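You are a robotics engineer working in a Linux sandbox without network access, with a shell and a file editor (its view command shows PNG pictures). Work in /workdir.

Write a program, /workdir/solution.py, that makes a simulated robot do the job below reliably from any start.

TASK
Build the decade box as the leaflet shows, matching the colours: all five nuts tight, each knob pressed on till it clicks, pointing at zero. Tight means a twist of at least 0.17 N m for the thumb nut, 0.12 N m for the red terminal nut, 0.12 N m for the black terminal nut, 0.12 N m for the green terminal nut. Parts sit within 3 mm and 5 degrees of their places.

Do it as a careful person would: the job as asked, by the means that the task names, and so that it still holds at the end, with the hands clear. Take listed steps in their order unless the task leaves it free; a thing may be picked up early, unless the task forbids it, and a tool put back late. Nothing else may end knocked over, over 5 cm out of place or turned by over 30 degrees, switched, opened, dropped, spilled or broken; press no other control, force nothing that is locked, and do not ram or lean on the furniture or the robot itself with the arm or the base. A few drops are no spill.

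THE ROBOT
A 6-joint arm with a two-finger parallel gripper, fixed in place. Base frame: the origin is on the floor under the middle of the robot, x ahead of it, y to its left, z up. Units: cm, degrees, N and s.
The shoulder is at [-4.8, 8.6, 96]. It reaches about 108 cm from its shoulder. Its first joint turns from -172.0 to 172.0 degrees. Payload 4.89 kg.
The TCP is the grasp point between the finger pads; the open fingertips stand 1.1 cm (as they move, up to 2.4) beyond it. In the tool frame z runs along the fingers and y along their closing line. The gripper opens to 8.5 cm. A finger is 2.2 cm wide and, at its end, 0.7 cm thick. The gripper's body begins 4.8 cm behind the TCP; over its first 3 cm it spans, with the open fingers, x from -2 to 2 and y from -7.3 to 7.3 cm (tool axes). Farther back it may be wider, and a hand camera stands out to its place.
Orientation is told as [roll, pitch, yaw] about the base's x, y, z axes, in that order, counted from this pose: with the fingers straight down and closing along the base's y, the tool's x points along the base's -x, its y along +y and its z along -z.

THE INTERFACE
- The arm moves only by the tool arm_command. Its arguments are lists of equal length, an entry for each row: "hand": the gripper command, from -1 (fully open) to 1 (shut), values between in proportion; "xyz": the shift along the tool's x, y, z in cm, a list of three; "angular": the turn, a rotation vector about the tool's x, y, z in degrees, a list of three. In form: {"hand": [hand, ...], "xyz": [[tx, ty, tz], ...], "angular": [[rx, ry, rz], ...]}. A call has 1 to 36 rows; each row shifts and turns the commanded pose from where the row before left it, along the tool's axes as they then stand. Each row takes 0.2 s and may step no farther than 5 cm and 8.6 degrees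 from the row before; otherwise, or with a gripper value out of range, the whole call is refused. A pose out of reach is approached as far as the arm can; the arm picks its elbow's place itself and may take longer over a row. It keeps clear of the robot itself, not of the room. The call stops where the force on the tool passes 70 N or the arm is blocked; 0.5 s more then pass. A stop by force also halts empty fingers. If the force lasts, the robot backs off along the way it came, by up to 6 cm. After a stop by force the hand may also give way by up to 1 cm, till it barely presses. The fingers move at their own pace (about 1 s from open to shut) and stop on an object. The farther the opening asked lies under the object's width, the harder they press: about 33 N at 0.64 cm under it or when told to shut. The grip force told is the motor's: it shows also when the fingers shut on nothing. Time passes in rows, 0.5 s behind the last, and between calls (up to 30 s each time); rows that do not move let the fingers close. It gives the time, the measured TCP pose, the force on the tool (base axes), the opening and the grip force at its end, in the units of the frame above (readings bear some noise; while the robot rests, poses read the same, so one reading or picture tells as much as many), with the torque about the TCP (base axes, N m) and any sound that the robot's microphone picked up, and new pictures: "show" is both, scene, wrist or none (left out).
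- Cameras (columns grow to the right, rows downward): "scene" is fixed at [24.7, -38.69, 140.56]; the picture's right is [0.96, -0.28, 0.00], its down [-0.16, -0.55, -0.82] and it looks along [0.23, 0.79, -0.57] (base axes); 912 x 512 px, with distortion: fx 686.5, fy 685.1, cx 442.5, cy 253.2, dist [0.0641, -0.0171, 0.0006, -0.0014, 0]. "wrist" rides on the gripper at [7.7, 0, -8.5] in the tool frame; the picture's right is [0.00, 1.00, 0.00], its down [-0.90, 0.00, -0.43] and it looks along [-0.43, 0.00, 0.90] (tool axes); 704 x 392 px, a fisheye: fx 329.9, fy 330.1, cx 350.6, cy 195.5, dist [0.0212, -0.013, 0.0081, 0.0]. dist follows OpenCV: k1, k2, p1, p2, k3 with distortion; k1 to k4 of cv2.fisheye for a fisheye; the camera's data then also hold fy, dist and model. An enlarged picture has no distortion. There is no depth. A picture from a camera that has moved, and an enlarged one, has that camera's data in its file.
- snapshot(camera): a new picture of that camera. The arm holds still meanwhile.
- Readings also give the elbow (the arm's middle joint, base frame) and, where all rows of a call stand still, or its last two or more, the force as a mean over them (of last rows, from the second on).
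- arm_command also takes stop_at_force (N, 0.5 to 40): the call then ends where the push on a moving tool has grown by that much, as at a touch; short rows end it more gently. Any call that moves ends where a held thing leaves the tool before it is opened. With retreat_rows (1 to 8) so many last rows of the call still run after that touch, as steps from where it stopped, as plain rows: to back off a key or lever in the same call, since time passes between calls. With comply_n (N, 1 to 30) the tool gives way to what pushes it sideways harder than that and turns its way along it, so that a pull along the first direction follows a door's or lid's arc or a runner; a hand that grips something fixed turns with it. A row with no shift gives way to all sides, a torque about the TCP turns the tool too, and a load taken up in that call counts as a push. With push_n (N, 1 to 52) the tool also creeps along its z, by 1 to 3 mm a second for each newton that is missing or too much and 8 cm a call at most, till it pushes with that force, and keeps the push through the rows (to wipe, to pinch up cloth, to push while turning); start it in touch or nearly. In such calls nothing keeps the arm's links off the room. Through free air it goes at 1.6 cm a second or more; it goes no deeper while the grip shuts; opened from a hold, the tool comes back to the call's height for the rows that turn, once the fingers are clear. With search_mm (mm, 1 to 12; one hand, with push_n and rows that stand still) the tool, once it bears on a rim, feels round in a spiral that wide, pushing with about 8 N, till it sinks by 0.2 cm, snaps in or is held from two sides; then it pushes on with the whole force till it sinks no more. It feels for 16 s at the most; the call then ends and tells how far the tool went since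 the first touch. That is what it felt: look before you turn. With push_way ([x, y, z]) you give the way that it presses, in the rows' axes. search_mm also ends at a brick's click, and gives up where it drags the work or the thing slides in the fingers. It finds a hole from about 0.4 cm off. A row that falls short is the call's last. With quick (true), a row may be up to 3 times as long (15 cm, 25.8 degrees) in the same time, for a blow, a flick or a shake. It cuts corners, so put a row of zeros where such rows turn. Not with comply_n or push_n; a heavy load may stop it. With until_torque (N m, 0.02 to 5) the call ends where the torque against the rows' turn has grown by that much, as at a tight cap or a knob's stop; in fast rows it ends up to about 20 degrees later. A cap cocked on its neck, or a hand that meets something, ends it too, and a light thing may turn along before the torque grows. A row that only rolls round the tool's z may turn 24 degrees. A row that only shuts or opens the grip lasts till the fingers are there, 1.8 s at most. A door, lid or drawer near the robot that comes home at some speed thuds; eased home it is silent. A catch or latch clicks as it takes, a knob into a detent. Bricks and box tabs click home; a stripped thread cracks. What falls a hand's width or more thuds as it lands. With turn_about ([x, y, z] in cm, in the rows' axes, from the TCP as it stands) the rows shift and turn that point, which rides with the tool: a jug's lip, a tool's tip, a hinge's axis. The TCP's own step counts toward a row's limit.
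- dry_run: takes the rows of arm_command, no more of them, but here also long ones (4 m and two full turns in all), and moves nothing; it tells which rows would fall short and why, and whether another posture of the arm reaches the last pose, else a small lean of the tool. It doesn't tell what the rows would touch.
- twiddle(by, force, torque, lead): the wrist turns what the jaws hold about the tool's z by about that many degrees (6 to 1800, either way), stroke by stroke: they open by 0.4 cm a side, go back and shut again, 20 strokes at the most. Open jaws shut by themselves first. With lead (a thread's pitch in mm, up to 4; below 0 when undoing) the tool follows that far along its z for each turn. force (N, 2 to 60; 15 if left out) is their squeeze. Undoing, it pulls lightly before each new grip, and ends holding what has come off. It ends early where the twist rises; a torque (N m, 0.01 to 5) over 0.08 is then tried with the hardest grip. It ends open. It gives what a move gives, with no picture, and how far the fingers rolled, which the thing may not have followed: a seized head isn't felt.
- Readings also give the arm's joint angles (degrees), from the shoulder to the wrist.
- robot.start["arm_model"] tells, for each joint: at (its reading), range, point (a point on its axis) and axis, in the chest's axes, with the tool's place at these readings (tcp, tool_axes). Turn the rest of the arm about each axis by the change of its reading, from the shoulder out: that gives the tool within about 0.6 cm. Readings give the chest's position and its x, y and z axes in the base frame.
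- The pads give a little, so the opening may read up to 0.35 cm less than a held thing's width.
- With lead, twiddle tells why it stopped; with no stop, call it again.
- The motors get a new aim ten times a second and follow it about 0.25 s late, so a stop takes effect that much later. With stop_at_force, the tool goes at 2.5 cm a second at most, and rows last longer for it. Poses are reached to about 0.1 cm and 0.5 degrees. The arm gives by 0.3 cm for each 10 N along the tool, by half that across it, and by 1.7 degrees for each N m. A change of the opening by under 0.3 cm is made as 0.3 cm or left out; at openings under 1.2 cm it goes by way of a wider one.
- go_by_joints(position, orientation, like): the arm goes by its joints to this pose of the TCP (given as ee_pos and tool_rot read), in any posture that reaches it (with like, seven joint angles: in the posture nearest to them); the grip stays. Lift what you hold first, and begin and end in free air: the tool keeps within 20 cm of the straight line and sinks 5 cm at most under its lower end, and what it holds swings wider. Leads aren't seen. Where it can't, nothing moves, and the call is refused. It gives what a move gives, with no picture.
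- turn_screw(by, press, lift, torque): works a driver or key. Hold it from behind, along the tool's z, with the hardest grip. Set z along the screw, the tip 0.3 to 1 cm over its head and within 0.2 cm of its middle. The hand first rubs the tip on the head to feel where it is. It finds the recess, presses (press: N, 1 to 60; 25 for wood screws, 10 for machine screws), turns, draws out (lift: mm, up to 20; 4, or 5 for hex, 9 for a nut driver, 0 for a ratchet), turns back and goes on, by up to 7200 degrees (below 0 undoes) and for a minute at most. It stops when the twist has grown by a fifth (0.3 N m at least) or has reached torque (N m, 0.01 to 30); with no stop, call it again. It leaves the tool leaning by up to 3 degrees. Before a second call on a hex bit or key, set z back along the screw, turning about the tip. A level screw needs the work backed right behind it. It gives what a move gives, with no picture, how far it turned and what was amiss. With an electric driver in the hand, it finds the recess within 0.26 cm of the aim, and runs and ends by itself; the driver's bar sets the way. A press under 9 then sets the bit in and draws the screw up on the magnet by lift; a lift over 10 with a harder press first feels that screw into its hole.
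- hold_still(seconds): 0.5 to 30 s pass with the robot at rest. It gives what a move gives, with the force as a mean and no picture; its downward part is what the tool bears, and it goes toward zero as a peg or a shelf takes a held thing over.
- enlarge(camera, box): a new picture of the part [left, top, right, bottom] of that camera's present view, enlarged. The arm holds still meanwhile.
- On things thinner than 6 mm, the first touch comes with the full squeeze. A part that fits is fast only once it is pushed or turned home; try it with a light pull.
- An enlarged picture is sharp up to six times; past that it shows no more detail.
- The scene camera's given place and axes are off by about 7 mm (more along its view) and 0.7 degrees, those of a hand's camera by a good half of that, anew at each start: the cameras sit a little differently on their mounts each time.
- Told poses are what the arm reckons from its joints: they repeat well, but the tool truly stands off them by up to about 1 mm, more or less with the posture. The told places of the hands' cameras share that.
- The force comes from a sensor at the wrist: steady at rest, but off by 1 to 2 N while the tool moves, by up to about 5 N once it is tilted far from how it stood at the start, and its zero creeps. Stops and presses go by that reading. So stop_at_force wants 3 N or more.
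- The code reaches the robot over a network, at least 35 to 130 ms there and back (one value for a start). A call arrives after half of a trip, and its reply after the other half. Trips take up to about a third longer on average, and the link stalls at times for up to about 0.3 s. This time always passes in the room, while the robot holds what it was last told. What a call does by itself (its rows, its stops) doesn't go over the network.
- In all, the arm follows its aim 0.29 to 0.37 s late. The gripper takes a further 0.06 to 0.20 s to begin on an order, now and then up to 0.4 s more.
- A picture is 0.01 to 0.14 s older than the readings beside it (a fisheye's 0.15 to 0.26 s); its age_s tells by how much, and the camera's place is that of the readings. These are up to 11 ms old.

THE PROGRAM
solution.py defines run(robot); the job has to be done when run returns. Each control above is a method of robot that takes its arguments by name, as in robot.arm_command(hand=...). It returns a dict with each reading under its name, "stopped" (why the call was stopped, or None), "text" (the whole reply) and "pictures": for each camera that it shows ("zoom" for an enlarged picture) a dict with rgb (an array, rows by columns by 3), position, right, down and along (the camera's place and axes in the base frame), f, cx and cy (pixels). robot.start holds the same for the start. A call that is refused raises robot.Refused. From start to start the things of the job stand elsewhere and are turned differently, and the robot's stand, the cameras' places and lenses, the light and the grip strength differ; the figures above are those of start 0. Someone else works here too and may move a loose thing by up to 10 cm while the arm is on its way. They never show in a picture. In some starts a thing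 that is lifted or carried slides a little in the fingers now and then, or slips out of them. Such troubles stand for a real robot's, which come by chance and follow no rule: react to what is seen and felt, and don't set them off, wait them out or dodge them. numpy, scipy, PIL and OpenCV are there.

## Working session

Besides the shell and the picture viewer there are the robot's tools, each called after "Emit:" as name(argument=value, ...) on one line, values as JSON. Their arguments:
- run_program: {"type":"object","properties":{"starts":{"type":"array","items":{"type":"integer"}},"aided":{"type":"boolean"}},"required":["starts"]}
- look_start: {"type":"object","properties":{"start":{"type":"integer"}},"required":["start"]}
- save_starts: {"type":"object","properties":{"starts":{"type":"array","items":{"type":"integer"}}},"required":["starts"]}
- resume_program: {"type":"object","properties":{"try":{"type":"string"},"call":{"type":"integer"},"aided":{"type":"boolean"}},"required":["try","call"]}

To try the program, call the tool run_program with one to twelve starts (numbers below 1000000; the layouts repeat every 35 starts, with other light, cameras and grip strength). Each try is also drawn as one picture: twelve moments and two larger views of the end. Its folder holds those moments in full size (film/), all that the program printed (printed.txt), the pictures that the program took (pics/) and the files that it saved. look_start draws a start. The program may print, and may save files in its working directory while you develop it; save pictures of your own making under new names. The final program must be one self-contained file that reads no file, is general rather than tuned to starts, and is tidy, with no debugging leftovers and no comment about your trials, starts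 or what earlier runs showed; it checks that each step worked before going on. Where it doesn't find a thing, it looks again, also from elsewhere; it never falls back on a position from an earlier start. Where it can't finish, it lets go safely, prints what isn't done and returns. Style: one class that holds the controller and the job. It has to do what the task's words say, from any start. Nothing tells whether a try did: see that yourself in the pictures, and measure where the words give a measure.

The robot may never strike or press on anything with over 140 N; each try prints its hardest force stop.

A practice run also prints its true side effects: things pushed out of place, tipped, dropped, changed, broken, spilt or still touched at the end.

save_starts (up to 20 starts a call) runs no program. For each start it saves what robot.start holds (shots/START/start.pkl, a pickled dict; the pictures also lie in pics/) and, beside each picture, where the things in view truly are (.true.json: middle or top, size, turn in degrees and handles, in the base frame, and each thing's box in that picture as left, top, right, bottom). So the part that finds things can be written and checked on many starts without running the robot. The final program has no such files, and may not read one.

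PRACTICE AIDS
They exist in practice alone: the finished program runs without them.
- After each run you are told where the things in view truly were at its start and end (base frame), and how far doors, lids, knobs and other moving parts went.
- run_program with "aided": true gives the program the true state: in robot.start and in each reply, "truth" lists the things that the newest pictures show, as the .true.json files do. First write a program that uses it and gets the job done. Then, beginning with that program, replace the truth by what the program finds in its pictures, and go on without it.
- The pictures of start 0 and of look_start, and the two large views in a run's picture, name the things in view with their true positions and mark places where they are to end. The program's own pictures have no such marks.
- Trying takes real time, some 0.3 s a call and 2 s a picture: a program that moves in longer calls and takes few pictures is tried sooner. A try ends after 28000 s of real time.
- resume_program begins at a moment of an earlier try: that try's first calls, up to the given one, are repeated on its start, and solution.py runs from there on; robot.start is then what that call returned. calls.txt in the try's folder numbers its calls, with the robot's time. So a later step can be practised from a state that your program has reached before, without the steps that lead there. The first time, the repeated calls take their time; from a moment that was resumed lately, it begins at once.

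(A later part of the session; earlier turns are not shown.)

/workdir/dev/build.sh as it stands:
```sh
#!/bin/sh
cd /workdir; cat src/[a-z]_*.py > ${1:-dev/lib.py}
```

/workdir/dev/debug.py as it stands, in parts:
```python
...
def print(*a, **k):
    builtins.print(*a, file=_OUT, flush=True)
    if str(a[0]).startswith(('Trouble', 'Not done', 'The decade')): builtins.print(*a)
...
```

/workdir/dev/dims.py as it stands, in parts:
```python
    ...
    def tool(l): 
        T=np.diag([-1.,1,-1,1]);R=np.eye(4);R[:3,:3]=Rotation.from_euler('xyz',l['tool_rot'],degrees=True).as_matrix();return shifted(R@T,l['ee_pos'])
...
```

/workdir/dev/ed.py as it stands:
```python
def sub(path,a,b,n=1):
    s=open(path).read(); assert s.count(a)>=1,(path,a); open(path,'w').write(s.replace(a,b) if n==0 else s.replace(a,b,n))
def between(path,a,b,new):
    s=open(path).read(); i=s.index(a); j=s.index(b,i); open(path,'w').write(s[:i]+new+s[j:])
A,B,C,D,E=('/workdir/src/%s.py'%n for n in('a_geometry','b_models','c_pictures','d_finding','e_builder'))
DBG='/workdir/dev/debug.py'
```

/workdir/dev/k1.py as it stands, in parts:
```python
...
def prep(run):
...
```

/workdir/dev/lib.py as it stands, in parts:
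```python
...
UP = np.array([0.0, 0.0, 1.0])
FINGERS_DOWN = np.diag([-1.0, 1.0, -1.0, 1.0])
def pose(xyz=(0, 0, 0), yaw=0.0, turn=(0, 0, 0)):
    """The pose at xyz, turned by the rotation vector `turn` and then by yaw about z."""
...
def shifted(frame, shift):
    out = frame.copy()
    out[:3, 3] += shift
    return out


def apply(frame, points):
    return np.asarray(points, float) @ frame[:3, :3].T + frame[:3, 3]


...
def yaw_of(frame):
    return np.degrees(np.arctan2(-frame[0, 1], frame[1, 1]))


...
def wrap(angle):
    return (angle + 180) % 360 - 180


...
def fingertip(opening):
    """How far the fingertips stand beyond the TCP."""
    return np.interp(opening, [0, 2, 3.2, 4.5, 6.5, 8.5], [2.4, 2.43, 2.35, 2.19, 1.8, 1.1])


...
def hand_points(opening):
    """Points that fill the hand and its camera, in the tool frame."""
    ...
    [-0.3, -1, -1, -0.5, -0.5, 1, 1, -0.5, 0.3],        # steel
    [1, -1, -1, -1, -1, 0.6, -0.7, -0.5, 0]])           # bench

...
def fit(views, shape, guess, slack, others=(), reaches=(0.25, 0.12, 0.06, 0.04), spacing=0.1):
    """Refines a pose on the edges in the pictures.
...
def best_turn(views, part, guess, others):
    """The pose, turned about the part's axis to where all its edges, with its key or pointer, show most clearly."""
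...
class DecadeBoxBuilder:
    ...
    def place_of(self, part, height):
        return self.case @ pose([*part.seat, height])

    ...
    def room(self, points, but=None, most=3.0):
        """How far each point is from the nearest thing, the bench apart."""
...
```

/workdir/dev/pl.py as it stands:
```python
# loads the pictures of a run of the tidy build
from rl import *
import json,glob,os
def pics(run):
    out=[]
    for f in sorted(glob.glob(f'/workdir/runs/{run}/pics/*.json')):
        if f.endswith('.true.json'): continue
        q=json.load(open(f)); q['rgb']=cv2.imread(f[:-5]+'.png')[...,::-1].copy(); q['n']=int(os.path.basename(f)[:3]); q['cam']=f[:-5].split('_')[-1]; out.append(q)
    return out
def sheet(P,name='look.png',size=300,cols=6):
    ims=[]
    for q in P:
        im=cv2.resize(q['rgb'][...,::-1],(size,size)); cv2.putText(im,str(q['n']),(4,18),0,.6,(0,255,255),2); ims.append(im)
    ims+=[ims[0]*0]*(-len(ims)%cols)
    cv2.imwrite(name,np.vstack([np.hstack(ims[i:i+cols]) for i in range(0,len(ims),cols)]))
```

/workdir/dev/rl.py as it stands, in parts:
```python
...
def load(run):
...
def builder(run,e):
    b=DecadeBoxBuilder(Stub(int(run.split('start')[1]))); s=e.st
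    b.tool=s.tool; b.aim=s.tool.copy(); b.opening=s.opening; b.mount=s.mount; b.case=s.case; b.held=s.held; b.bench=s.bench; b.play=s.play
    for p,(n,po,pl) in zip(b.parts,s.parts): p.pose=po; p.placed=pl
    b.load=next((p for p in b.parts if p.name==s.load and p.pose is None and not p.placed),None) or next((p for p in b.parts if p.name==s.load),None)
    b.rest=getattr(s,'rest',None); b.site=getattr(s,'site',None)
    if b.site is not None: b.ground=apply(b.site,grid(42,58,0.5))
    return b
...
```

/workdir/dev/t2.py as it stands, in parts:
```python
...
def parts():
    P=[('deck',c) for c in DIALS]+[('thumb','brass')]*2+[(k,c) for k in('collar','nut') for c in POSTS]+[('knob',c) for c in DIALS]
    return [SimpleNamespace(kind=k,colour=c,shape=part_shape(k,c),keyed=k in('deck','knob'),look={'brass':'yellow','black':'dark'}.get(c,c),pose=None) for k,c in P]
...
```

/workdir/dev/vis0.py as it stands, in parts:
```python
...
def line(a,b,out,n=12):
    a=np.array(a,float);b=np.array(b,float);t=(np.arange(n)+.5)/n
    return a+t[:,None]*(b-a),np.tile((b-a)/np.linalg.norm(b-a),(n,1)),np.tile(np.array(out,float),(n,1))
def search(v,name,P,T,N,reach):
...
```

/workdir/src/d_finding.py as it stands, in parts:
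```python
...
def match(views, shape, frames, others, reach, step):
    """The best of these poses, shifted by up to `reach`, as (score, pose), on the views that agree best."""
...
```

View /workdir/dev/look.png

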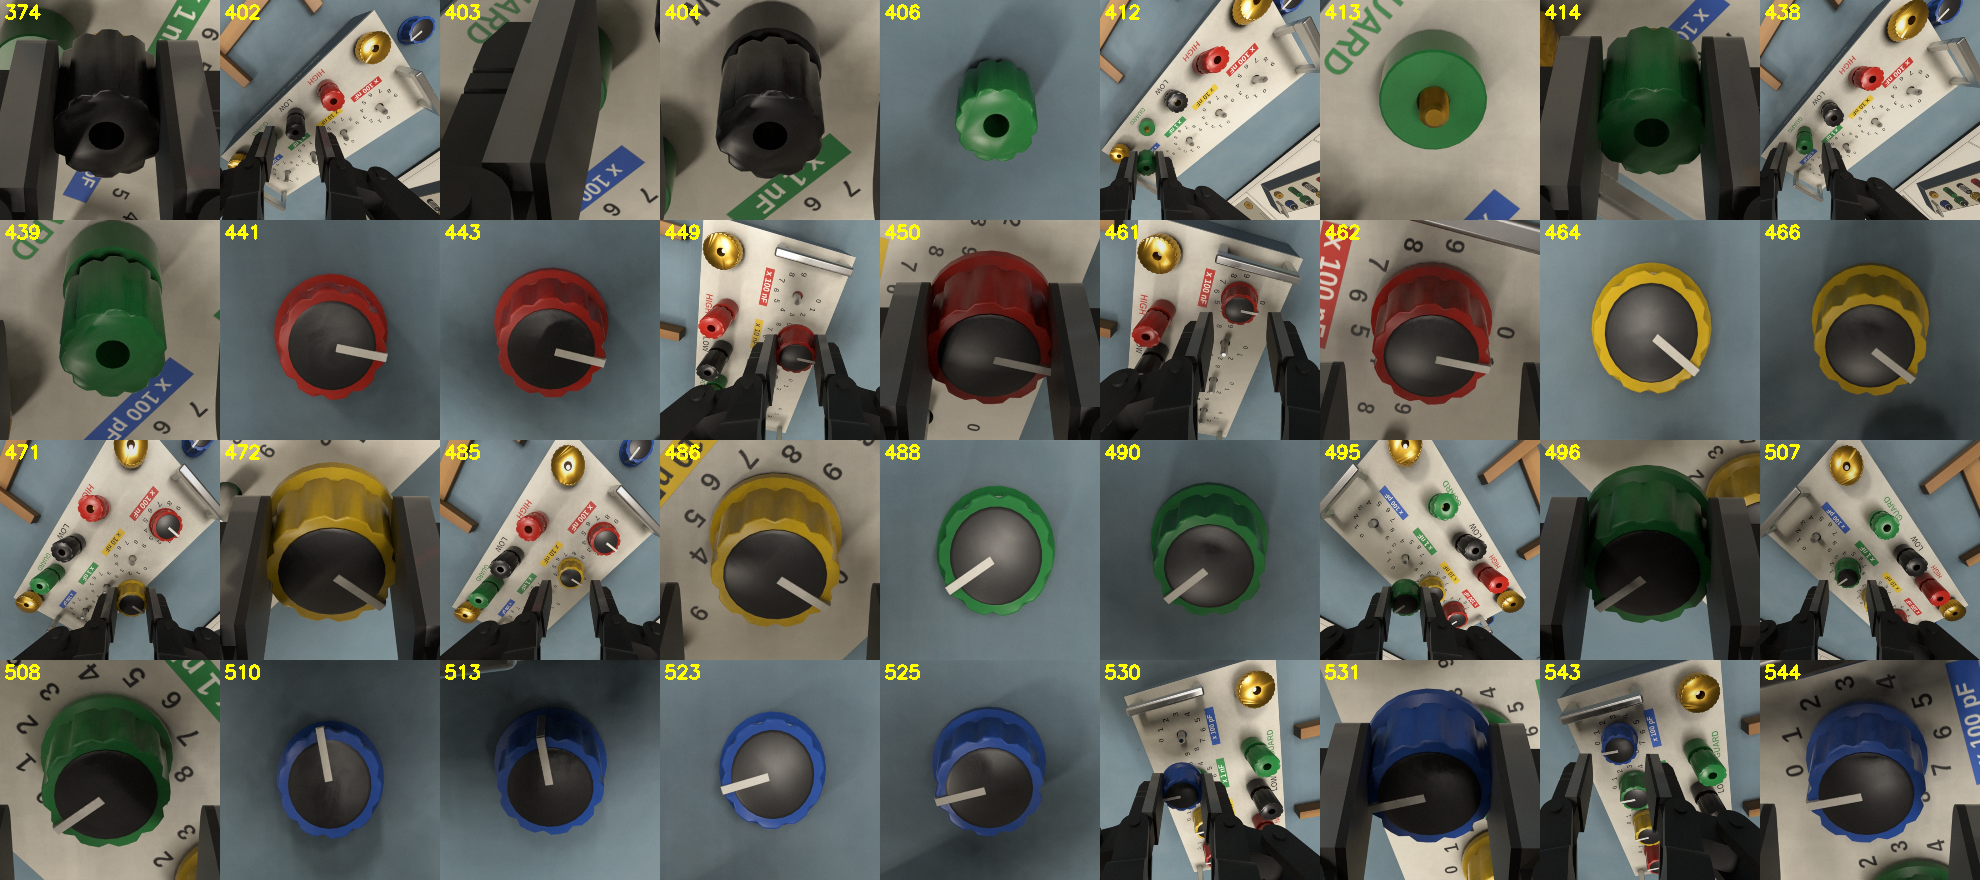

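```bash
cd /workdir/dev; cat > _e.py <<'EOF'
from ed import *
sub(C,"""    [1, -1, -1, -1, -1, 0.6, -0.7, -0.5, 0]])           # bench""","""    [1, -1, -1, -1, -1, 0.6, -0.7, -0.5, 0],            # bench
    [0, 0, 0, 0, 0, 0, 0, 0, 0]])                       # hand""")
EOF
python3 _e.py; cd ..; dev/build.sh; cd dev; OMP_NUM_THREADS=1 python3 k1.py
```

```text
[0.031 0.032 0.78 ] [-0.315 -0.222  0.02 ] 74.04000348194359
red knob tool yaw -73.62505030368368 tilt 0.34296231210076666 pos [64.149 53.319 85.22 ]
    (0.3, 0.3, 0, 0, 0, 8) yaw -89.2 held [ 0.074 -0.04   2.897] share 0.89 tilt [0.303 0.161 0.   ]
    (0.3, 0.3, 0.3, 0, 0, 8) yaw -89.4 held [ 0.039 -0.04   2.943] share 0.87 tilt [0.302 0.162 0.   ]
    (0.3, 0.3, 0.3, 3, 3, 8) yaw -88.8 held [ 0.042 -0.028  2.942] share 0.87 tilt [0.761 0.454 0.003]
yellow knob tool yaw -48.823953304102425 tilt 0.3100487540692891 pos [65.054 49.254 85.122]
    (0.3, 0.3, 0, 0, 0, 8) yaw -88.6 held [ 0.092 -0.027  2.897] share 0.88 tilt [-0.301 -0.076  0.   ]
    (0.3, 0.3, 0.3, 0, 0, 8) yaw -88.7 held [ 0.029 -0.031  2.978] share 0.85 tilt [-0.301 -0.076  0.   ]
    (0.3, 0.3, 0.3, 3, 3, 8) yaw -89.2 held [ 0.03  -0.048  2.978] share 0.85 tilt [-0.85  -0.455  0.003]
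green knob tool yaw 50.5799860333055 tilt 0.49528321055190994 pos [65.106 47.708 85.125]
    (0.3, 0.3, 0, 0, 0, 8) yaw -88.8 held [ 0.073 -0.04   2.898] share 0.88 tilt [-0.056 -0.492  0.   ]
    (0.3, 0.3, 0.3, 0, 0, 8) yaw -89.0 held [ 0.002 -0.038  2.981] share 0.87 tilt [-0.054 -0.492  0.   ]
    (0.3, 0.3, 0.3, 3, 3, 8) yaw -88.8 held [-0.002 -0.036  2.979] share 0.87 tilt [ 0.162 -0.15  -0.   ]
blue knob tool yaw 75.33563883924475 tilt 0.4915633757539082 pos [64.365 43.477 85.325]
    (0.3, 0.3, 0, 0, 0, 8) yaw -89.8 held [ 0.147 -0.039  2.898] share 0.80 tilt [ 0.259 -0.418 -0.001]
    (0.3, 0.3, 0.3, 0, 0, 8) yaw -88.3 held [ 0.042 -0.035  3.037] share 0.86 tilt [ 0.249 -0.424 -0.001]
    (0.3, 0.3, 0.3, 3, 3, 8) yaw -88.8 held [ 0.043 -0.043  3.039] share 0.87 tilt [ 0.505 -0.731 -0.003]
```

View /workdir/dev/look.png

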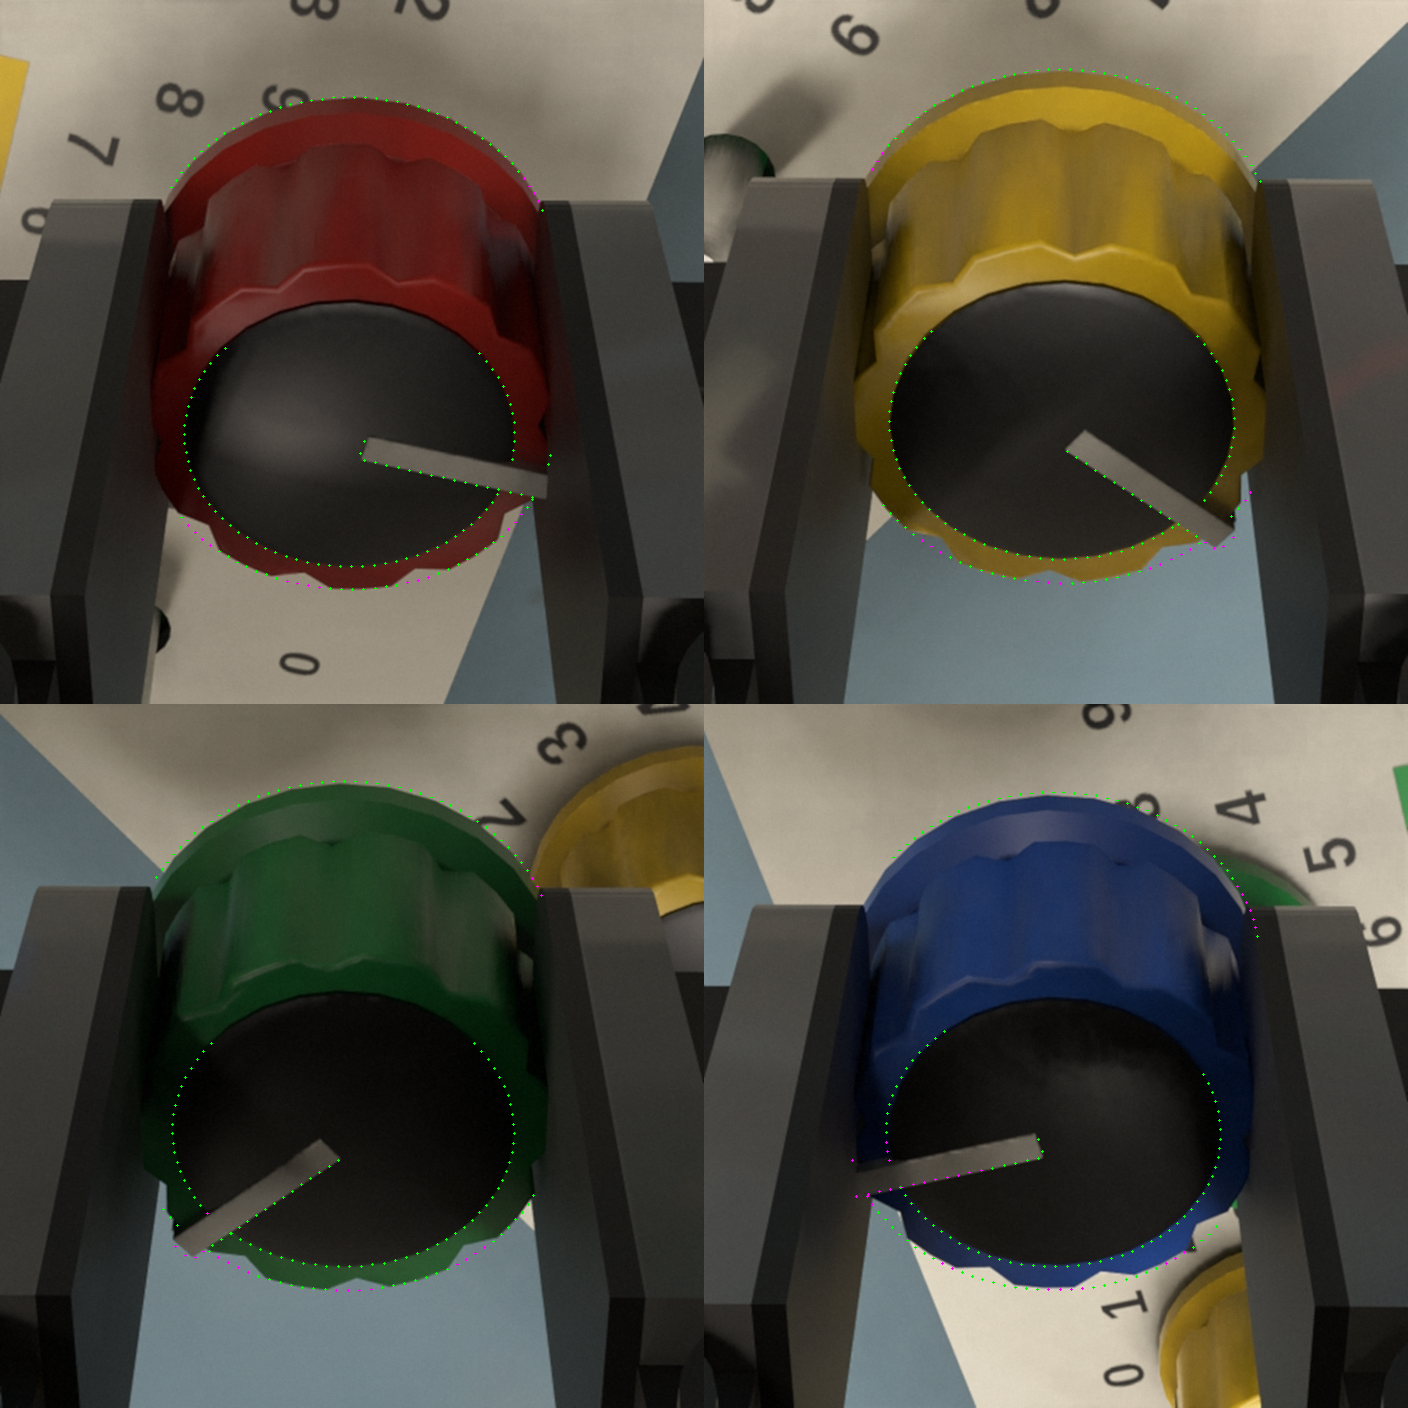

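```bash
cd /workdir/dev; cat > _a.py <<'EOF'
from k1 import *
b,byn,V=prep('032_start32')
for part,n0,n,n2 in zip(b.parts[13:],(443,466,490,525),(450,472,496,531),(462,486,508,544)):
    v=V(byn[n],2.5); t1=b.tool.copy()
    g=b.tool@pose([0,0,fingertip(2.5)+part.grip])@FINGERS_DOWN
    g=match([v],part.shape,[g],[],0.5,0.05)[1]
    r=best_turn([v],part,g,[])
    out=[]
    for dz in (-.3,-.2,-.1,0,.1,.2,.3):
        f=fit([v],part.shape,shifted(r,-dz*UP),(.3,.3,0,0,0,8),[],(0.15,0.08,0.04),0.07); out.append('%.1f(%.2f)'%(yaw_of(f.pose),f.share))
    v2=V(byn[n2],3.2); t2=b.tool.copy()
    g=pose([*apply(t2,[0,0,3])[:2],74+4.78]); g=match([v2],part.shape,[g],[],0.5,0.05)[1]
    r=best_turn([v2],part,g,[]); f=fit([v2],part.shape,r,(.3,.3,.3,0,0,8),[],(0.15,0.08,0.04),0.07)
    print(part.name,'tool yaw change %.1f'%wrap(yaw_of(t2@FINGERS_DOWN)-yaw_of(t1@FINGERS_DOWN)),'seated yaw %.1f z %.2f share %.2f'%(yaw_of(f.pose),f.pose[2,3],f.share),out)
EOF
OMP_NUM_THREADS=1 python3 _a.py
```

```text
red knob tool yaw change 0.5 seated yaw -87.1 z 78.72 share 0.81 ['-92.2(0.33)', '-89.2(0.52)', '-90.2(0.65)', '-89.2(0.89)', '-89.5(0.89)', '-88.3(0.76)', '-87.6(0.84)']
yellow knob tool yaw change -0.5 seated yaw -85.6 z 78.76 share 0.77 ['-78.2(0.35)', '-89.2(0.52)', '-89.0(0.55)', '-88.6(0.88)', '-88.8(0.85)', '-87.9(0.70)', '-86.7(0.82)']
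green knob tool yaw change -0.5 seated yaw -90.4 z 78.79 share 0.87 ['-94.8(0.41)', '-96.9(0.79)', '-87.8(0.64)', '-88.8(0.88)', '-89.0(0.87)', '-89.2(0.79)', '-89.8(0.64)']
blue knob tool yaw change -0.9 seated yaw -92.0 z 78.76 share 0.88 ['-81.2(0.33)', '-64.3(0.69)', '-94.4(0.80)', '-89.8(0.80)', '-88.5(0.86)', '-88.0(0.89)', '-88.7(0.67)']
```

```bash
cd /workdir/dev; cat debug.py; ls ../runs | grep -E '^0(2[5-9]|31)' | tr '\n' ' '; tail -32 ../runs/029_start1408/debug.txt | cut -c1-200
```

```text
# ---- development wrapper
import pickle, time
np.set_printoptions(precision=3, suppress=True, linewidth=190)
import builtins
_OUT = open('debug.txt', 'w')
def print(*a, **k):
    builtins.print(*a, file=_OUT, flush=True)
    if str(a[0]).startswith(('Trouble', 'Not done', 'The decade')): builtins.print(*a)
_CALLS = []; _LOG = []; _S = SimpleNamespace(b=None, truth=None, tag='')
def _state(b):
    return dict(tool=b.tool, opening=b.opening, mount=b.mount, case=b.case, held=b.held, load=b.load and b.load.name, bench=b.bench, time=b.reply['time'], play=b.play, site=b.site, rest=b.rest,
                parts=[(p.name, p.pose, p.placed) for p in b.parts])
def _true(*names):
    for t in _S.truth or []:
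        if all(n in t['name'] for n in names): print('      TRUE', t['name'], t['centre'], t['yaw'], t['tilt'], t['foot_top_z'])
class _Robot:
    def __init__(s, robot): s._r = robot; s.start = robot.start; s.Refused = robot.Refused; s.n = 0
    def __getattr__(s, name):
        def call(**k):
            r = getattr(s._r, name)(**k); s.n += 1; _CALLS.append((s.n, name, _S.tag, {a: v for a, v in k.items() if a not in ('xyz', 'angular', 'hand')}, {a: v for a, v in r.items() if a not in ('pictures', 'truth')}))
            if r.get('truth'): _S.truth = r['truth']
            if 'ee_pos' in r and (r['stopped'] or r.get('heard') or name != 'arm_command' or _S.tag in ('press', 'run_down')):
                print('    #%d' % s.n, name, 't', r['time'], r['ee_pos'], r['tool_rot'], 'F', r['ft_force'], 'Tz', r['torque'][2], 'w', r['gripper_width'], 'g', r['grip_force'], r.get('heard', ''), r.get('fingers rolled', ''), (r['stopped'] or '')[:150].replace("; the commanded pose now lies on the row's line, as far along as the tool got", ''))
            return r
        return call
_fit = fit
def fit(views, shape, guess, slack, *a, **k):
    r = _fit(views, shape, guess, slack, *a, **k)
    if _S.tag.startswith(('measure', 'seen_at')):
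        d = inverse(guess) @ r.pose; print('      fit', _S.tag, len(_LOG) - 1, d[:3, 3], turn_of(d).round(2), 'share %.2f' % r.share, sum(len(e.local) for e in r.edges))
    return r
def _wrap(name):
    f = getattr(DecadeBoxBuilder, name)
    def g(b, *a, **k):
        old, _S.tag = _S.tag, name; part = a[0] if a and hasattr(a[0], 'kind') else None; t0 = time.time()
        if name in ('install', 'pick', 'lower_onto', 'put_down', 'survey', 'run_down', 'press', 'tighten', 'inspect', 'drag', 'make_room', 'take_stock'): print(' ' * (name != 'install') * 2 + name, part.name if part else '', 't', b.reply['time'], '#%d' % b.robot.n, flush=True)
        try: r = f(b, *a, **k)
        finally: _S.tag = old
        if name == 'calibrate': print('mount', b.mount[:3, 3], turn_of(b.mount), 'bench', b.bench)
        if name == 'survey': print('   case', b.case[:3, 3], yaw_of(b.case), [(p.name, None if p.pose is None else p.pose[:2, 3].round(1).tolist()) for p in b.parts if not p.placed])
        if name == 'survey' and b.reply['time'] > 45: [print('      TRUE', t['name'], t['centre'], t['yaw'], t['tilt'], t['foot_top_z']) for t in _S.truth or [] if t['tilt']]
        if name == 'plan_grasp': t = r.tool; print('    grasp', t[:3, 3], 'yaw %.0f lean %.0f detours %.1f w %.2f' % (yaw_of(t), tilt_of(t @ FINGERS_DOWN), r.detours, r.width), 'crowd %.2f' % b.crowding(t, r.width + CLEARANCE, part), 'stretch %.1f roll %.0f' % (b.posture(t).stretch, b.posture(t).roll), '%.1fs' % (time.time() - t0))
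        if name == 'pick': print('    held', b.held[:3, 3], 'w', b.opening, 'g', b.reply['grip_force'])
        if name == 'settle': m = inverse(a[0] @ b.held) @ b.tool @ b.held; print('    settled', m[:3, 3], turn_of(m).round(2), 't', b.reply['time'])
        if name == 'lower_onto': print('    foot', (inverse(b.place_of(part, 0)) @ b.tool @ b.held)[:3, 3])
        if name == 'inspect': print('      think', apply(part.pose, bounds(part.shape)[0]), 'tilt %.0f' % tilt_of(part.pose), 'heading %.0f' % bearing_of(part.pose[:3, 2]))
        if name == 'free_place': print('    place', r[:3, 3], 'tilt %.0f lean %.0f' % (tilt_of(r), tilt_of(r @ inverse(b.held) @ FINGERS_DOWN)), '%.1fs' % (time.time() - t0))
        if name in ('measure_loose', 'seen_at_place', 'inspect') and part is not b.panel: _true(*part.name.replace('brass', '').split())
        if name == 'measure_load': _true(*b.load.name.replace('brass', '').replace('white', '').split()); print('      think', apply(b.tool @ b.held, bounds(b.load.shape)[0]), 'yaw %.1f tilt %.1f' % (yaw_of(b.tool @ b.held), tilt_of(b.tool @ b.held)))
        return r
    setattr(DecadeBoxBuilder, name, g)
for _n in ('install', 'pick', 'lower_onto', 'put_down', 'survey', 'run_down', 'press', 'calibrate', 'plan_grasp', 'settle', 'measure_loose', 'measure_load', 'measure_case', 'find_panel', 'tighten', 'inspect', 'seen_at_place', 'drag', 'make_room', 'take_stock', 'free_place'):
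    _wrap(_n)
_view_of = DecadeBoxBuilder.view_of
def _logged(b, picture):
    q = dict(picture); q['rgb'] = cv2.imencode('.png', picture['rgb'])[1]; _LOG.append((_S.tag, q, _state(b), _S.truth)); return _view_of(b, picture)
DecadeBoxBuilder.view_of = _logged
_send = DecadeBoxBuilder.send
def _dropping(b, rows, hands=None, **o):
    i = next((i for i, p in enumerate(b.parts) if p is b.load), None)
    if i in _S.plan and _S.tag in ('lower_onto', 'put_down') and len(rows) > 5 and hands is None:
        share = _S.plan.pop(i); top = next(j for j in range(1, len(rows)) if np.allclose(rows[j], rows[j - 1], atol=1e-6))
        j = int(round(top + share * (len(rows) - top))) if share >= 0 else max(1, int(top * (1 + share)))
        j = min(j, len(rows) - 1); rows = rows[:j + 1] + [rows[j]] * 10; hands = [0] * j + [b.load.width + 2] * 5 + [0] * 6
        print('Trouble INJECTED drop of', b.load.name, 'row', j, 'of', len(rows), rows[j][:3, 3])
    return _send(b, rows, hands, **o)
DecadeBoxBuilder.send = _dropping
def run(robot):
    b = DecadeBoxBuilder(_Robot(robot))
    k = min(_EE, key=lambda k: length(np.subtract(_EE[k], robot.start['ee_pos'][:2])))
    _S.plan = dict(PLAN.get(k, {})) if length(np.subtract(_EE[k], robot.start['ee_pos'][:2])) < 0.1 else {}
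    drags = set(DRAG.get(k, ())) if _S.plan else set(); stock = b.take_stock
    def stocked(part, wide):
        stock(part, wide); i = [p is part for p in b.parts].index(True)
        if i in drags and part.pose is not None: drags.discard(i); part.blocked += [np.eye(4)] * 2; print('Trouble INJECTED blocked', part.name)
    b.take_stock = stocked
    if LIMIT is not None:
        inner = b.install
        def limited(part):
            if [p is part for p in b.parts].index(True) >= LIMIT: raise KeyboardInterrupt
            inner(part)
        b.install = limited
    try: b.build()
    except KeyboardInterrupt: print('limit reached')
    finally: pickle.dump(_LOG, open('log.pkl', 'wb')); pickle.dump(_CALLS, open('calls.pkl', 'wb'))
025_start10 025_start11 025_start117 025_start121 025_start17 025_start18 025_start39 025_start43 025_start72 025_start77 025_start8 025_start84 026_start0 026_start10 026_start11 026_start117 026_start16 026_start17 026_start19 026_start3 026_start39 026_start5 026_start77 026_start84 027_start20 027_start21 027_start22 027_start23 027_start24 027_start25 027_start26 027_start27 027_start28 027_start29 027_start30 027_start31 029_start1401 029_start1402 029_start1406 029_start1408 029_start1409 029_start1413 029_start1415 029_start1418 029_start1425 029_start1429 029_start1431 029_start1460 031_start11 031_start22 031_start25 031_start27 031_start31 031_start8       fit measure_load 119 [-0.006  0.    -0.   ] [ 0.   -0.    2.58] share 0.80 114
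      fit measure_load 119 [-0.001 -0.006  0.   ] [-0.   -0.   -4.55] share 0.78 116
      fit measure_load 119 [-0.002 -0.006  0.   ] [-0.   -0.    8.21] share 0.77 118
      fit measure_load 119 [-0.004  0.002  0.   ] [ 0.   -0.   -1.58] share 0.80 128
      fit measure_load 119 [-0.011 -0.004  0.   ] [ -0.    -0.   -10.33] share 0.73 131
      fit measure_load 119 [-0.011 -0.     0.   ] [ -0.     0.   -14.63] share 0.74 129
      fit measure_load 119 [-0.011  0.001  0.   ] [-0.  -0.  -6.9] share 0.75 127
      fit measure_load 119 [-0.011  0.005  0.   ] [  0.    -0.   -10.68] share 0.79 119
      fit measure_load 119 [-0.004  0.002  0.   ] [-0.   -0.   14.43] share 0.79 114
      fit measure_load 119 [ 0.004  0.006 -0.   ] [-0.    0.    2.63] share 0.86 114
      fit measure_load 119 [-0.003  0.002  0.   ] [-0.   -0.    8.27] share 0.83 126
      fit measure_load 119 [-0.001  0.006 -0.   ] [0.   0.   7.72] share 0.81 113
      fit measure_load 119 [0.001 0.011 0.   ] [ -0.     0.   -11.12] share 0.80 113
      fit measure_load 119 [-0.003  0.006  0.   ] [  0.     0.   -10.35] share 0.84 111
      fit measure_load 119 [0.006 0.008 0.   ] [ 0.    0.   -7.35] share 0.75 120
      fit measure_load 119 [ 0.006  0.008 -0.   ] [-0.   -0.   -6.25] share 0.75 122
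      fit measure_load 119 [0.009 0.004 0.   ] [ 0.    0.   -4.02] share 0.72 124
      fit measure_load 119 [ 0.011  0.002 -0.   ] [  0.    -0.   -11.27] share 0.72 123
      fit measure_load 119 [ 0.002 -0.005  0.   ] [  0.    0.  -11.2] share 0.81 121
      fit measure_load 119 [ 0.006 -0.001  0.   ] [ 0.   -0.   10.64] share 0.79 111
      fit measure_load 119 [ 0.008 -0.007  0.   ] [0.   0.   7.03] share 0.86 111
      think [59.095 34.375 83.327] yaw -88.1 tilt 0.3
    settled [-0.003 -0.005  0.06 ] [ 0.08 -0.29  0.11] t 1083.5
    #446 arm_command t 1087.2 [58.54, 36.13, 81.88] [-0.1, 0.1, -72.3] F [0.0, 0.7, 1.6] Tz 0.04 w 2.48 g 42.8   stopped in row 15: the force on the tool changed by as much as was asked
    foot [-0.002  0.015  4.9  ]
  press blue knob t 1087.2 #446
    #447 arm_command t 1090.6 [58.59, 36.14, 81.75] [0.0, 0.3, -72.5] F [-5.2, -1.2, 23.3] Tz 0.01 w 2.48 g 42.7 snap  
    #448 arm_command t 1092.2 [58.61, 36.12, 81.78] [-0.1, 0.5, -72.5] F [-1.4, 1.8, 1.6] Tz 0.03 w 2.48 g 42.8   
      fit measure_case 120 [ 0.007 -0.035  0.   ] [ 0.    0.   -0.04] share 0.86 271
      fit measure_case 120 [ 0.007 -0.034  0.   ] [ 0.    0.   -0.05] share 0.86 271
      fit seen_at_place 121 [ 0.102  0.027 -0.052] [ 0.    0.   -0.11] share 0.91 173
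The decade box is built.
```

```bash
cd /workdir/dev; cat > k2.py <<'EOF'
import glob,re,numpy as np,sys
rows=[]
def wrap(a): return (a+180)%360-180
for f in sorted(glob.glob('/workdir/runs/0*/debug.txt')):
    if int(f.split('/')[-2][:3])<int(sys.argv[1]): continue
    L=open(f).read().split('\n')
    for i,l in enumerate(L):
        if l.startswith('  press'):
            th=next((x for x in L[i::-1] if 'think' in x and 'yaw' in x),None)
            yaw=float(re.search(r'yaw (\S+)',th).group(1))
            seg=[]
            for x in L[i+1:]:
                if x.startswith('install') : break
                seg.append(x)
            calls=[x for x in seg if x.startswith('    #')]
            seen=[x for x in seg if 'fit seen_at_place' in x]
            if not seen: continue
            d=float(re.findall(r'\[([^\]]*)\]',seen[0])[1].split()[2])
            c=calls[0]; br=re.findall(r'\[([^\]]*)\]',c); ty=float(br[1].split(',')[2]); fz=[float(re.findall(r'\[([^\]]*)\]',c)[2].split(',')[2]) for c in calls]
            g=float(re.search(r' g (\S+)',c).group(1)); w=float(re.search(r' w (\S+)',c).group(1))
            pre=next(x for x in L[i::-1] if x.startswith('    #')); w0=float(re.search(r' w (\S+)',pre).group(1))
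            rel=wrap(yaw-ty)
            rows.append((f.split('/')[-2],l.split()[1],g,rel,d,w0,w,len(calls),max(fz)))
rows.sort(key=lambda r:-abs(r[4]))
print(len(rows),'sd',np.std([r[4] for r in rows]))
for r in rows[:24]: print('%-14s %-6s g %.0f rel %6.1f err %5.1f w %.2f %.2f calls %d F %.0f'%r)
G=np.array([r[2] for r in rows]); E=np.array([r[4] for r in rows])
for lo in range(15,50,5):
    m=(G>=lo)&(G<lo+5)
    if m.any(): print(lo,m.sum(),'sd %.2f max %.1f'%(E[m].std(),abs(E[m]).max()))
import pickle; pickle.dump(rows,open('/tmp/knobs.pkl','wb'))
EOF
python3 k2.py 20; python3 -c "
import pickle; s=pickle.load(open('/workdir/shots/32/start.pkl','rb')); print(s.keys()); print(s['text'][:600])"; grep -c . ../runs/032_start32/calls.txt; sed -n 440,458p ../runs/032_start32/calls.txt
```

```text
232 sd 0.5955617907582529
029_start1415  blue   g 26 rel  -25.2 err  -2.5 w 2.48 2.48 calls 3 F 18
029_start1401  green  g 24 rel  -40.1 err   2.2 w 2.49 2.49 calls 2 F 20
025_start11    green  g 23 rel -149.1 err   2.2 w 2.49 2.44 calls 2 F 16
029_start1418  green  g 25 rel -140.1 err  -1.9 w 2.47 2.47 calls 2 F 16
031_start31    green  g 34 rel -164.0 err  -1.8 w 2.48 2.48 calls 2 F 19
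026_start11    blue   g 23 rel   14.3 err  -1.8 w 2.49 2.49 calls 2 F 17
031_start31    red    g 34 rel  149.6 err  -1.7 w 2.48 2.48 calls 2 F 19
027_start22    blue   g 39 rel  -16.7 err   1.5 w 2.48 2.48 calls 2 F 21
020_start9     blue   g 23 rel  -14.7 err   1.4 w 2.47 2.45 calls 2 F 18
026_start11    green  g 23 rel   30.2 err   1.4 w 2.49 2.44 calls 2 F 16
031_start11    green  g 23 rel   29.3 err   1.3 w 2.49 2.49 calls 2 F 17
025_start72    green  g 39 rel  143.5 err   1.3 w 2.48 2.48 calls 2 F 21
029_start1415  green  g 26 rel   58.9 err  -1.3 w 2.48 2.44 calls 2 F 16
027_start31    blue   g 34 rel -164.8 err  -1.3 w 2.48 2.48 calls 2 F 19
026_start117   red    g 36 rel -161.4 err   1.3 w 2.49 2.49 calls 2 F 18
029_start1418  red    g 25 rel  -31.0 err  -1.3 w 2.47 2.47 calls 2 F 18
025_start43    blue   g 44 rel  -24.9 err  -1.1 w 2.49 2.49 calls 2 F 24
026_start117   yellow g 37 rel -142.1 err   1.1 w 2.49 2.49 calls 2 F 19
020_start13    red    g 42 rel  -27.6 err   1.0 w 2.48 2.48 calls 2 F 20
029_start1415  yellow g 26 rel   38.5 err  -1.0 w 2.48 2.48 calls 2 F 17
025_start72    red    g 39 rel  154.8 err   1.0 w 2.48 2.48 calls 2 F 22
020_start9     red    g 22 rel  -16.0 err   0.9 w 2.47 2.47 calls 2 F 17
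026_start11    yellow g 23 rel  -40.0 err   0.9 w 2.49 2.49 calls 2 F 16
031_start11    blue   g 23 rel   14.4 err  -0.9 w 2.49 2.49 calls 2 F 17
20 40 sd 0.86 max 2.2
25 32 sd 0.60 max 2.5
30 49 sd 0.56 max 1.8
35 66 sd 0.50 max 1.5
40 45 sd 0.41 max 1.1
dict_keys(['stopped', 'text', 'time', 'ee_pos', 'tool_rot', 'ft_force', 'torque', 'gripper_width', 'grip_force', 'joint angles', 'elbow', 'chest position', 'chest axes', 'pictures', 'arm_model'])
time: 0.0
ee_pos: [55.62, 29.55, 108.91]
tool_rot: [0.0, 0.0, 0.2]
ft_force: [0.0, 0.0, 0.0]
torque: [0.0, 0.0, 0.0]
gripper_width: 8.51
grip_force: 0.0
joint angles: [17.4, 9.8, 0.0, 87.2, 97.0, 90.0, 17.2]
elbow: [12.69, 2.81, 137.91]
chest position: [-0.01, 0.0, 96.01]
chest axes: [[1.0, 0.0, 0.0], [0.0, 1.0, 0.0], [0.0, 0.0, 1.0]]
494
440 1130.8 s arm_command
441 1132.2 s arm_command
442 1137.7 s arm_command
443 1137.8 s enlarge
444 1138.2 s enlarge
445 1140.5 s arm_command
446 1142.5 s arm_command
447 1144.2 s arm_command
448 1146.1 s arm_command
449 1147.9 s arm_command
450 1151.3 s arm_command
451 1154.6 s arm_command
452 1156.0 s arm_command
453 1157.2 s arm_command
454 1159.0 s arm_command
455 1159.2 s enlarge
456 1159.6 s enlarge
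457 1163.1 s arm_command
458 1163.3 s enlarge
```

```bash
cd /workdir/dev; cat > _a.py <<'EOF'
import pickle,numpy as np,cv2
R=pickle.load(open('/tmp/knobs.pkl','rb'))
R+=[('32','r',20,-15.6,2.1,0,0,0,0),('32','r',20,-39.8,3.6,0,0,0,0),('32','r',20,-139.4,-1.6,0,0,0,0),('32','r',20,-163.7,-3.3,0,0,0,0)]
im=np.full((500,1480,3),255,np.uint8)
for x in range(-180,181,30): cv2.line(im,(20+(x+180)*4,0),(20+(x+180)*4,500),(220,220,220)); cv2.putText(im,str(x),(20+(x+180)*4-15,490),0,.45,(0,0,0))
for y in range(-4,5): cv2.line(im,(0,250-y*55),(1480,250-y*55),(220,220,220)); cv2.putText(im,str(y),(0,250-y*55),0,.45,(0,0,0))
for r in R:
    c=(0,0,0) if r[0]=='32' else (0,0,255) if r[2]<27 else (200,120,0)
    cv2.circle(im,(int(20+(r[3]+180)*4),int(250-r[4]*55)),4,c,-1)
cv2.imwrite('look.png',im)
rel=np.array([r[3] for r in R]); e=np.array([r[4] for r in R]); g=np.array([r[2] for r in R])
for n in range(2,40,2):
    m=g<30; X=np.c_[np.sin(np.radians(n*rel)),np.cos(np.radians(n*rel))][m]
    c,res,_,_=np.linalg.lstsq(X,e[m],rcond=None); print(n,c.round(2),round(float(np.sqrt(res[0]/m.sum())),2),end=' | ')
EOF
python3 _a.py
```

```text
2 [-0.27  0.  ] 0.96 | 4 [-0.17 -0.09] 0.97 | 6 [-0.05 -0.17] 0.98 | 8 [-0.32  0.16] 0.95 | 10 [-0.58  0.09] 0.9 | 12 [-0.35 -0.01] 0.95 | 14 [ 0.43 -0.06] 0.94 | 16 [ 0.73 -0.05] 0.81 | 18 [ 0.49 -0.01] 0.92 | 20 [-0.1  -0.01] 0.98 | 22 [-0.15  0.04] 0.98 | 24 [0.18 0.07] 0.97 | 26 [0.08 0.16] 0.98 | 28 [-0.42  0.05] 0.94 | 30 [-0.44 -0.22] 0.91 | 32 [-0.21 -0.15] 0.97 | 34 [0.09 0.17] 0.97 | 36 [0.08 0.21] 0.97 | 38 [-0.08  0.07] 0.98 | 
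```

View /workdir/dev/look.png

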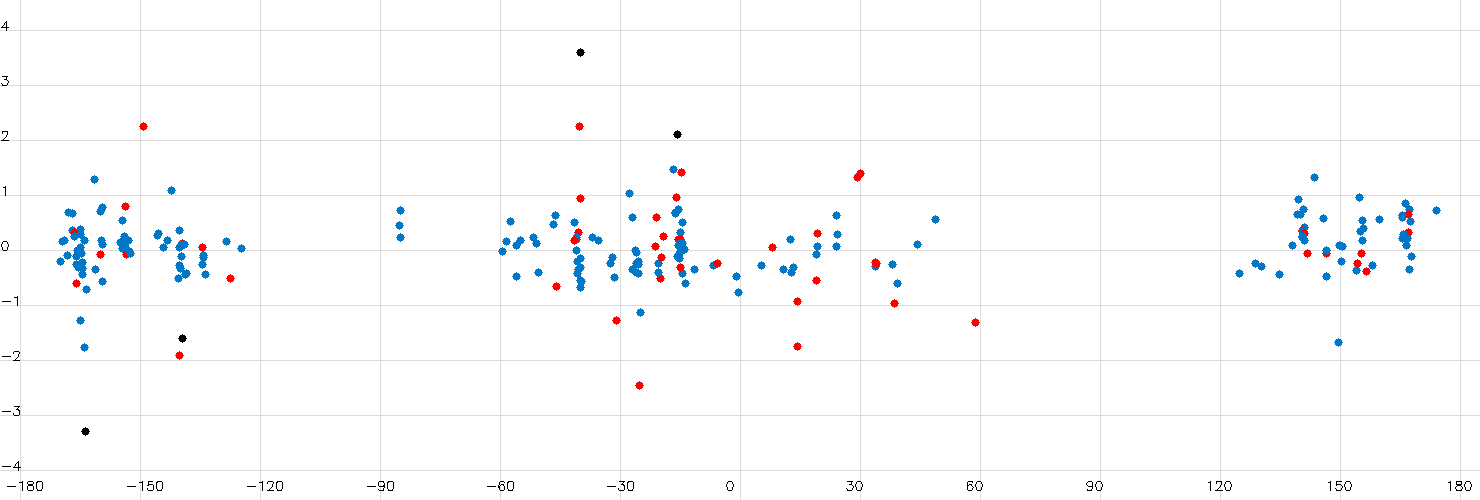

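```bash
cd /workdir/dev; cat > _a.py <<'EOF'
from k1 import *
run='029_start1408'; L=load(run); 
for name in ('red knob','yellow knob','green knob','blue knob'):
    e=[e for e in L if e.tag=='measure_load' and e.st.load==name][0]; b=builder(run,e)
    part=b.load; part.placed=False; out=[]
    for rel in np.arange(-90,91,11.25):
        tool=b.place_of(part,part.stops)@pose([0,0,part.grip+fingertip(part.width)],-rel)@FINGERS_DOWN
        hand=apply(tool,hand_points(part.width+.7)); sq=np.maximum(1.2-b.room(hand,part),0)
        out.append('%.0f:%.2f(%.2f)'%(rel,sq.max()**3+3*(sq**2).mean(),1.2-sq.max()))
    print(name,' '.join(out))
P=pics('032_start32'); A=[q for q in P if 288<=q['n']<=330]
P=pics('032_start33'); ns=[q['n'] for q in P if q['cam']=='wrist' and q['n']>30]; print(ns); B=[q for q in P if ns[0]-22<=q['n']<=ns[0]+32]
sheet(A+B,size=220,cols=9)
EOF
OMP_NUM_THREADS=1 python3 _a.py; cat ../runs/032_start33/printed.txt
```

```text
red knob -90:1.98(-0.04) -79:1.97(-0.04) -68:1.96(-0.04) -56:1.76(0.00) -45:0.89(0.25) -34:0.24(0.60) -22:0.06(0.82) -11:0.06(0.82) 0:0.06(0.82) 11:0.06(0.82) 22:0.06(0.82) 34:0.24(0.60) 45:0.89(0.25) 56:1.76(0.00) 68:1.96(-0.04) 79:1.97(-0.04) 90:1.98(-0.04)
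yellow knob -90:0.48(0.42) -79:0.66(0.34) -68:0.55(0.39) -56:0.11(0.74) -45:0.06(0.82) -34:0.06(0.82) -22:0.06(0.82) -11:0.06(0.82) 0:0.06(0.82) 11:0.06(0.82) 22:0.06(0.82) 34:0.06(0.82) 45:0.06(0.82) 56:0.11(0.74) 68:0.55(0.39) 79:0.66(0.34) 90:0.48(0.42)
green knob -90:0.48(0.42) -79:0.66(0.34) -68:0.55(0.39) -56:0.11(0.74) -45:0.06(0.82) -34:0.06(0.82) -22:0.06(0.82) -11:0.06(0.82) 0:0.06(0.82) 11:0.06(0.82) 22:0.06(0.82) 34:0.06(0.82) 45:0.06(0.82) 56:0.11(0.74) 68:0.55(0.39) 79:0.66(0.34) 90:0.48(0.42)
blue knob -90:1.98(-0.04) -79:1.98(-0.04) -68:1.97(-0.04) -56:1.76(0.00) -45:0.89(0.25) -34:0.24(0.60) -22:0.06(0.82) -11:0.06(0.82) 0:0.06(0.82) 11:0.06(0.82) 22:0.06(0.82) 34:0.24(0.60) 45:0.89(0.25) 56:1.76(0.00) 68:1.97(-0.04) 79:1.98(-0.04) 90:1.98(-0.04)
[254, 255, 256, 258, 259, 260, 519]
Trouble: the fingers didn't close on the black collar.
The decade box is built.
```

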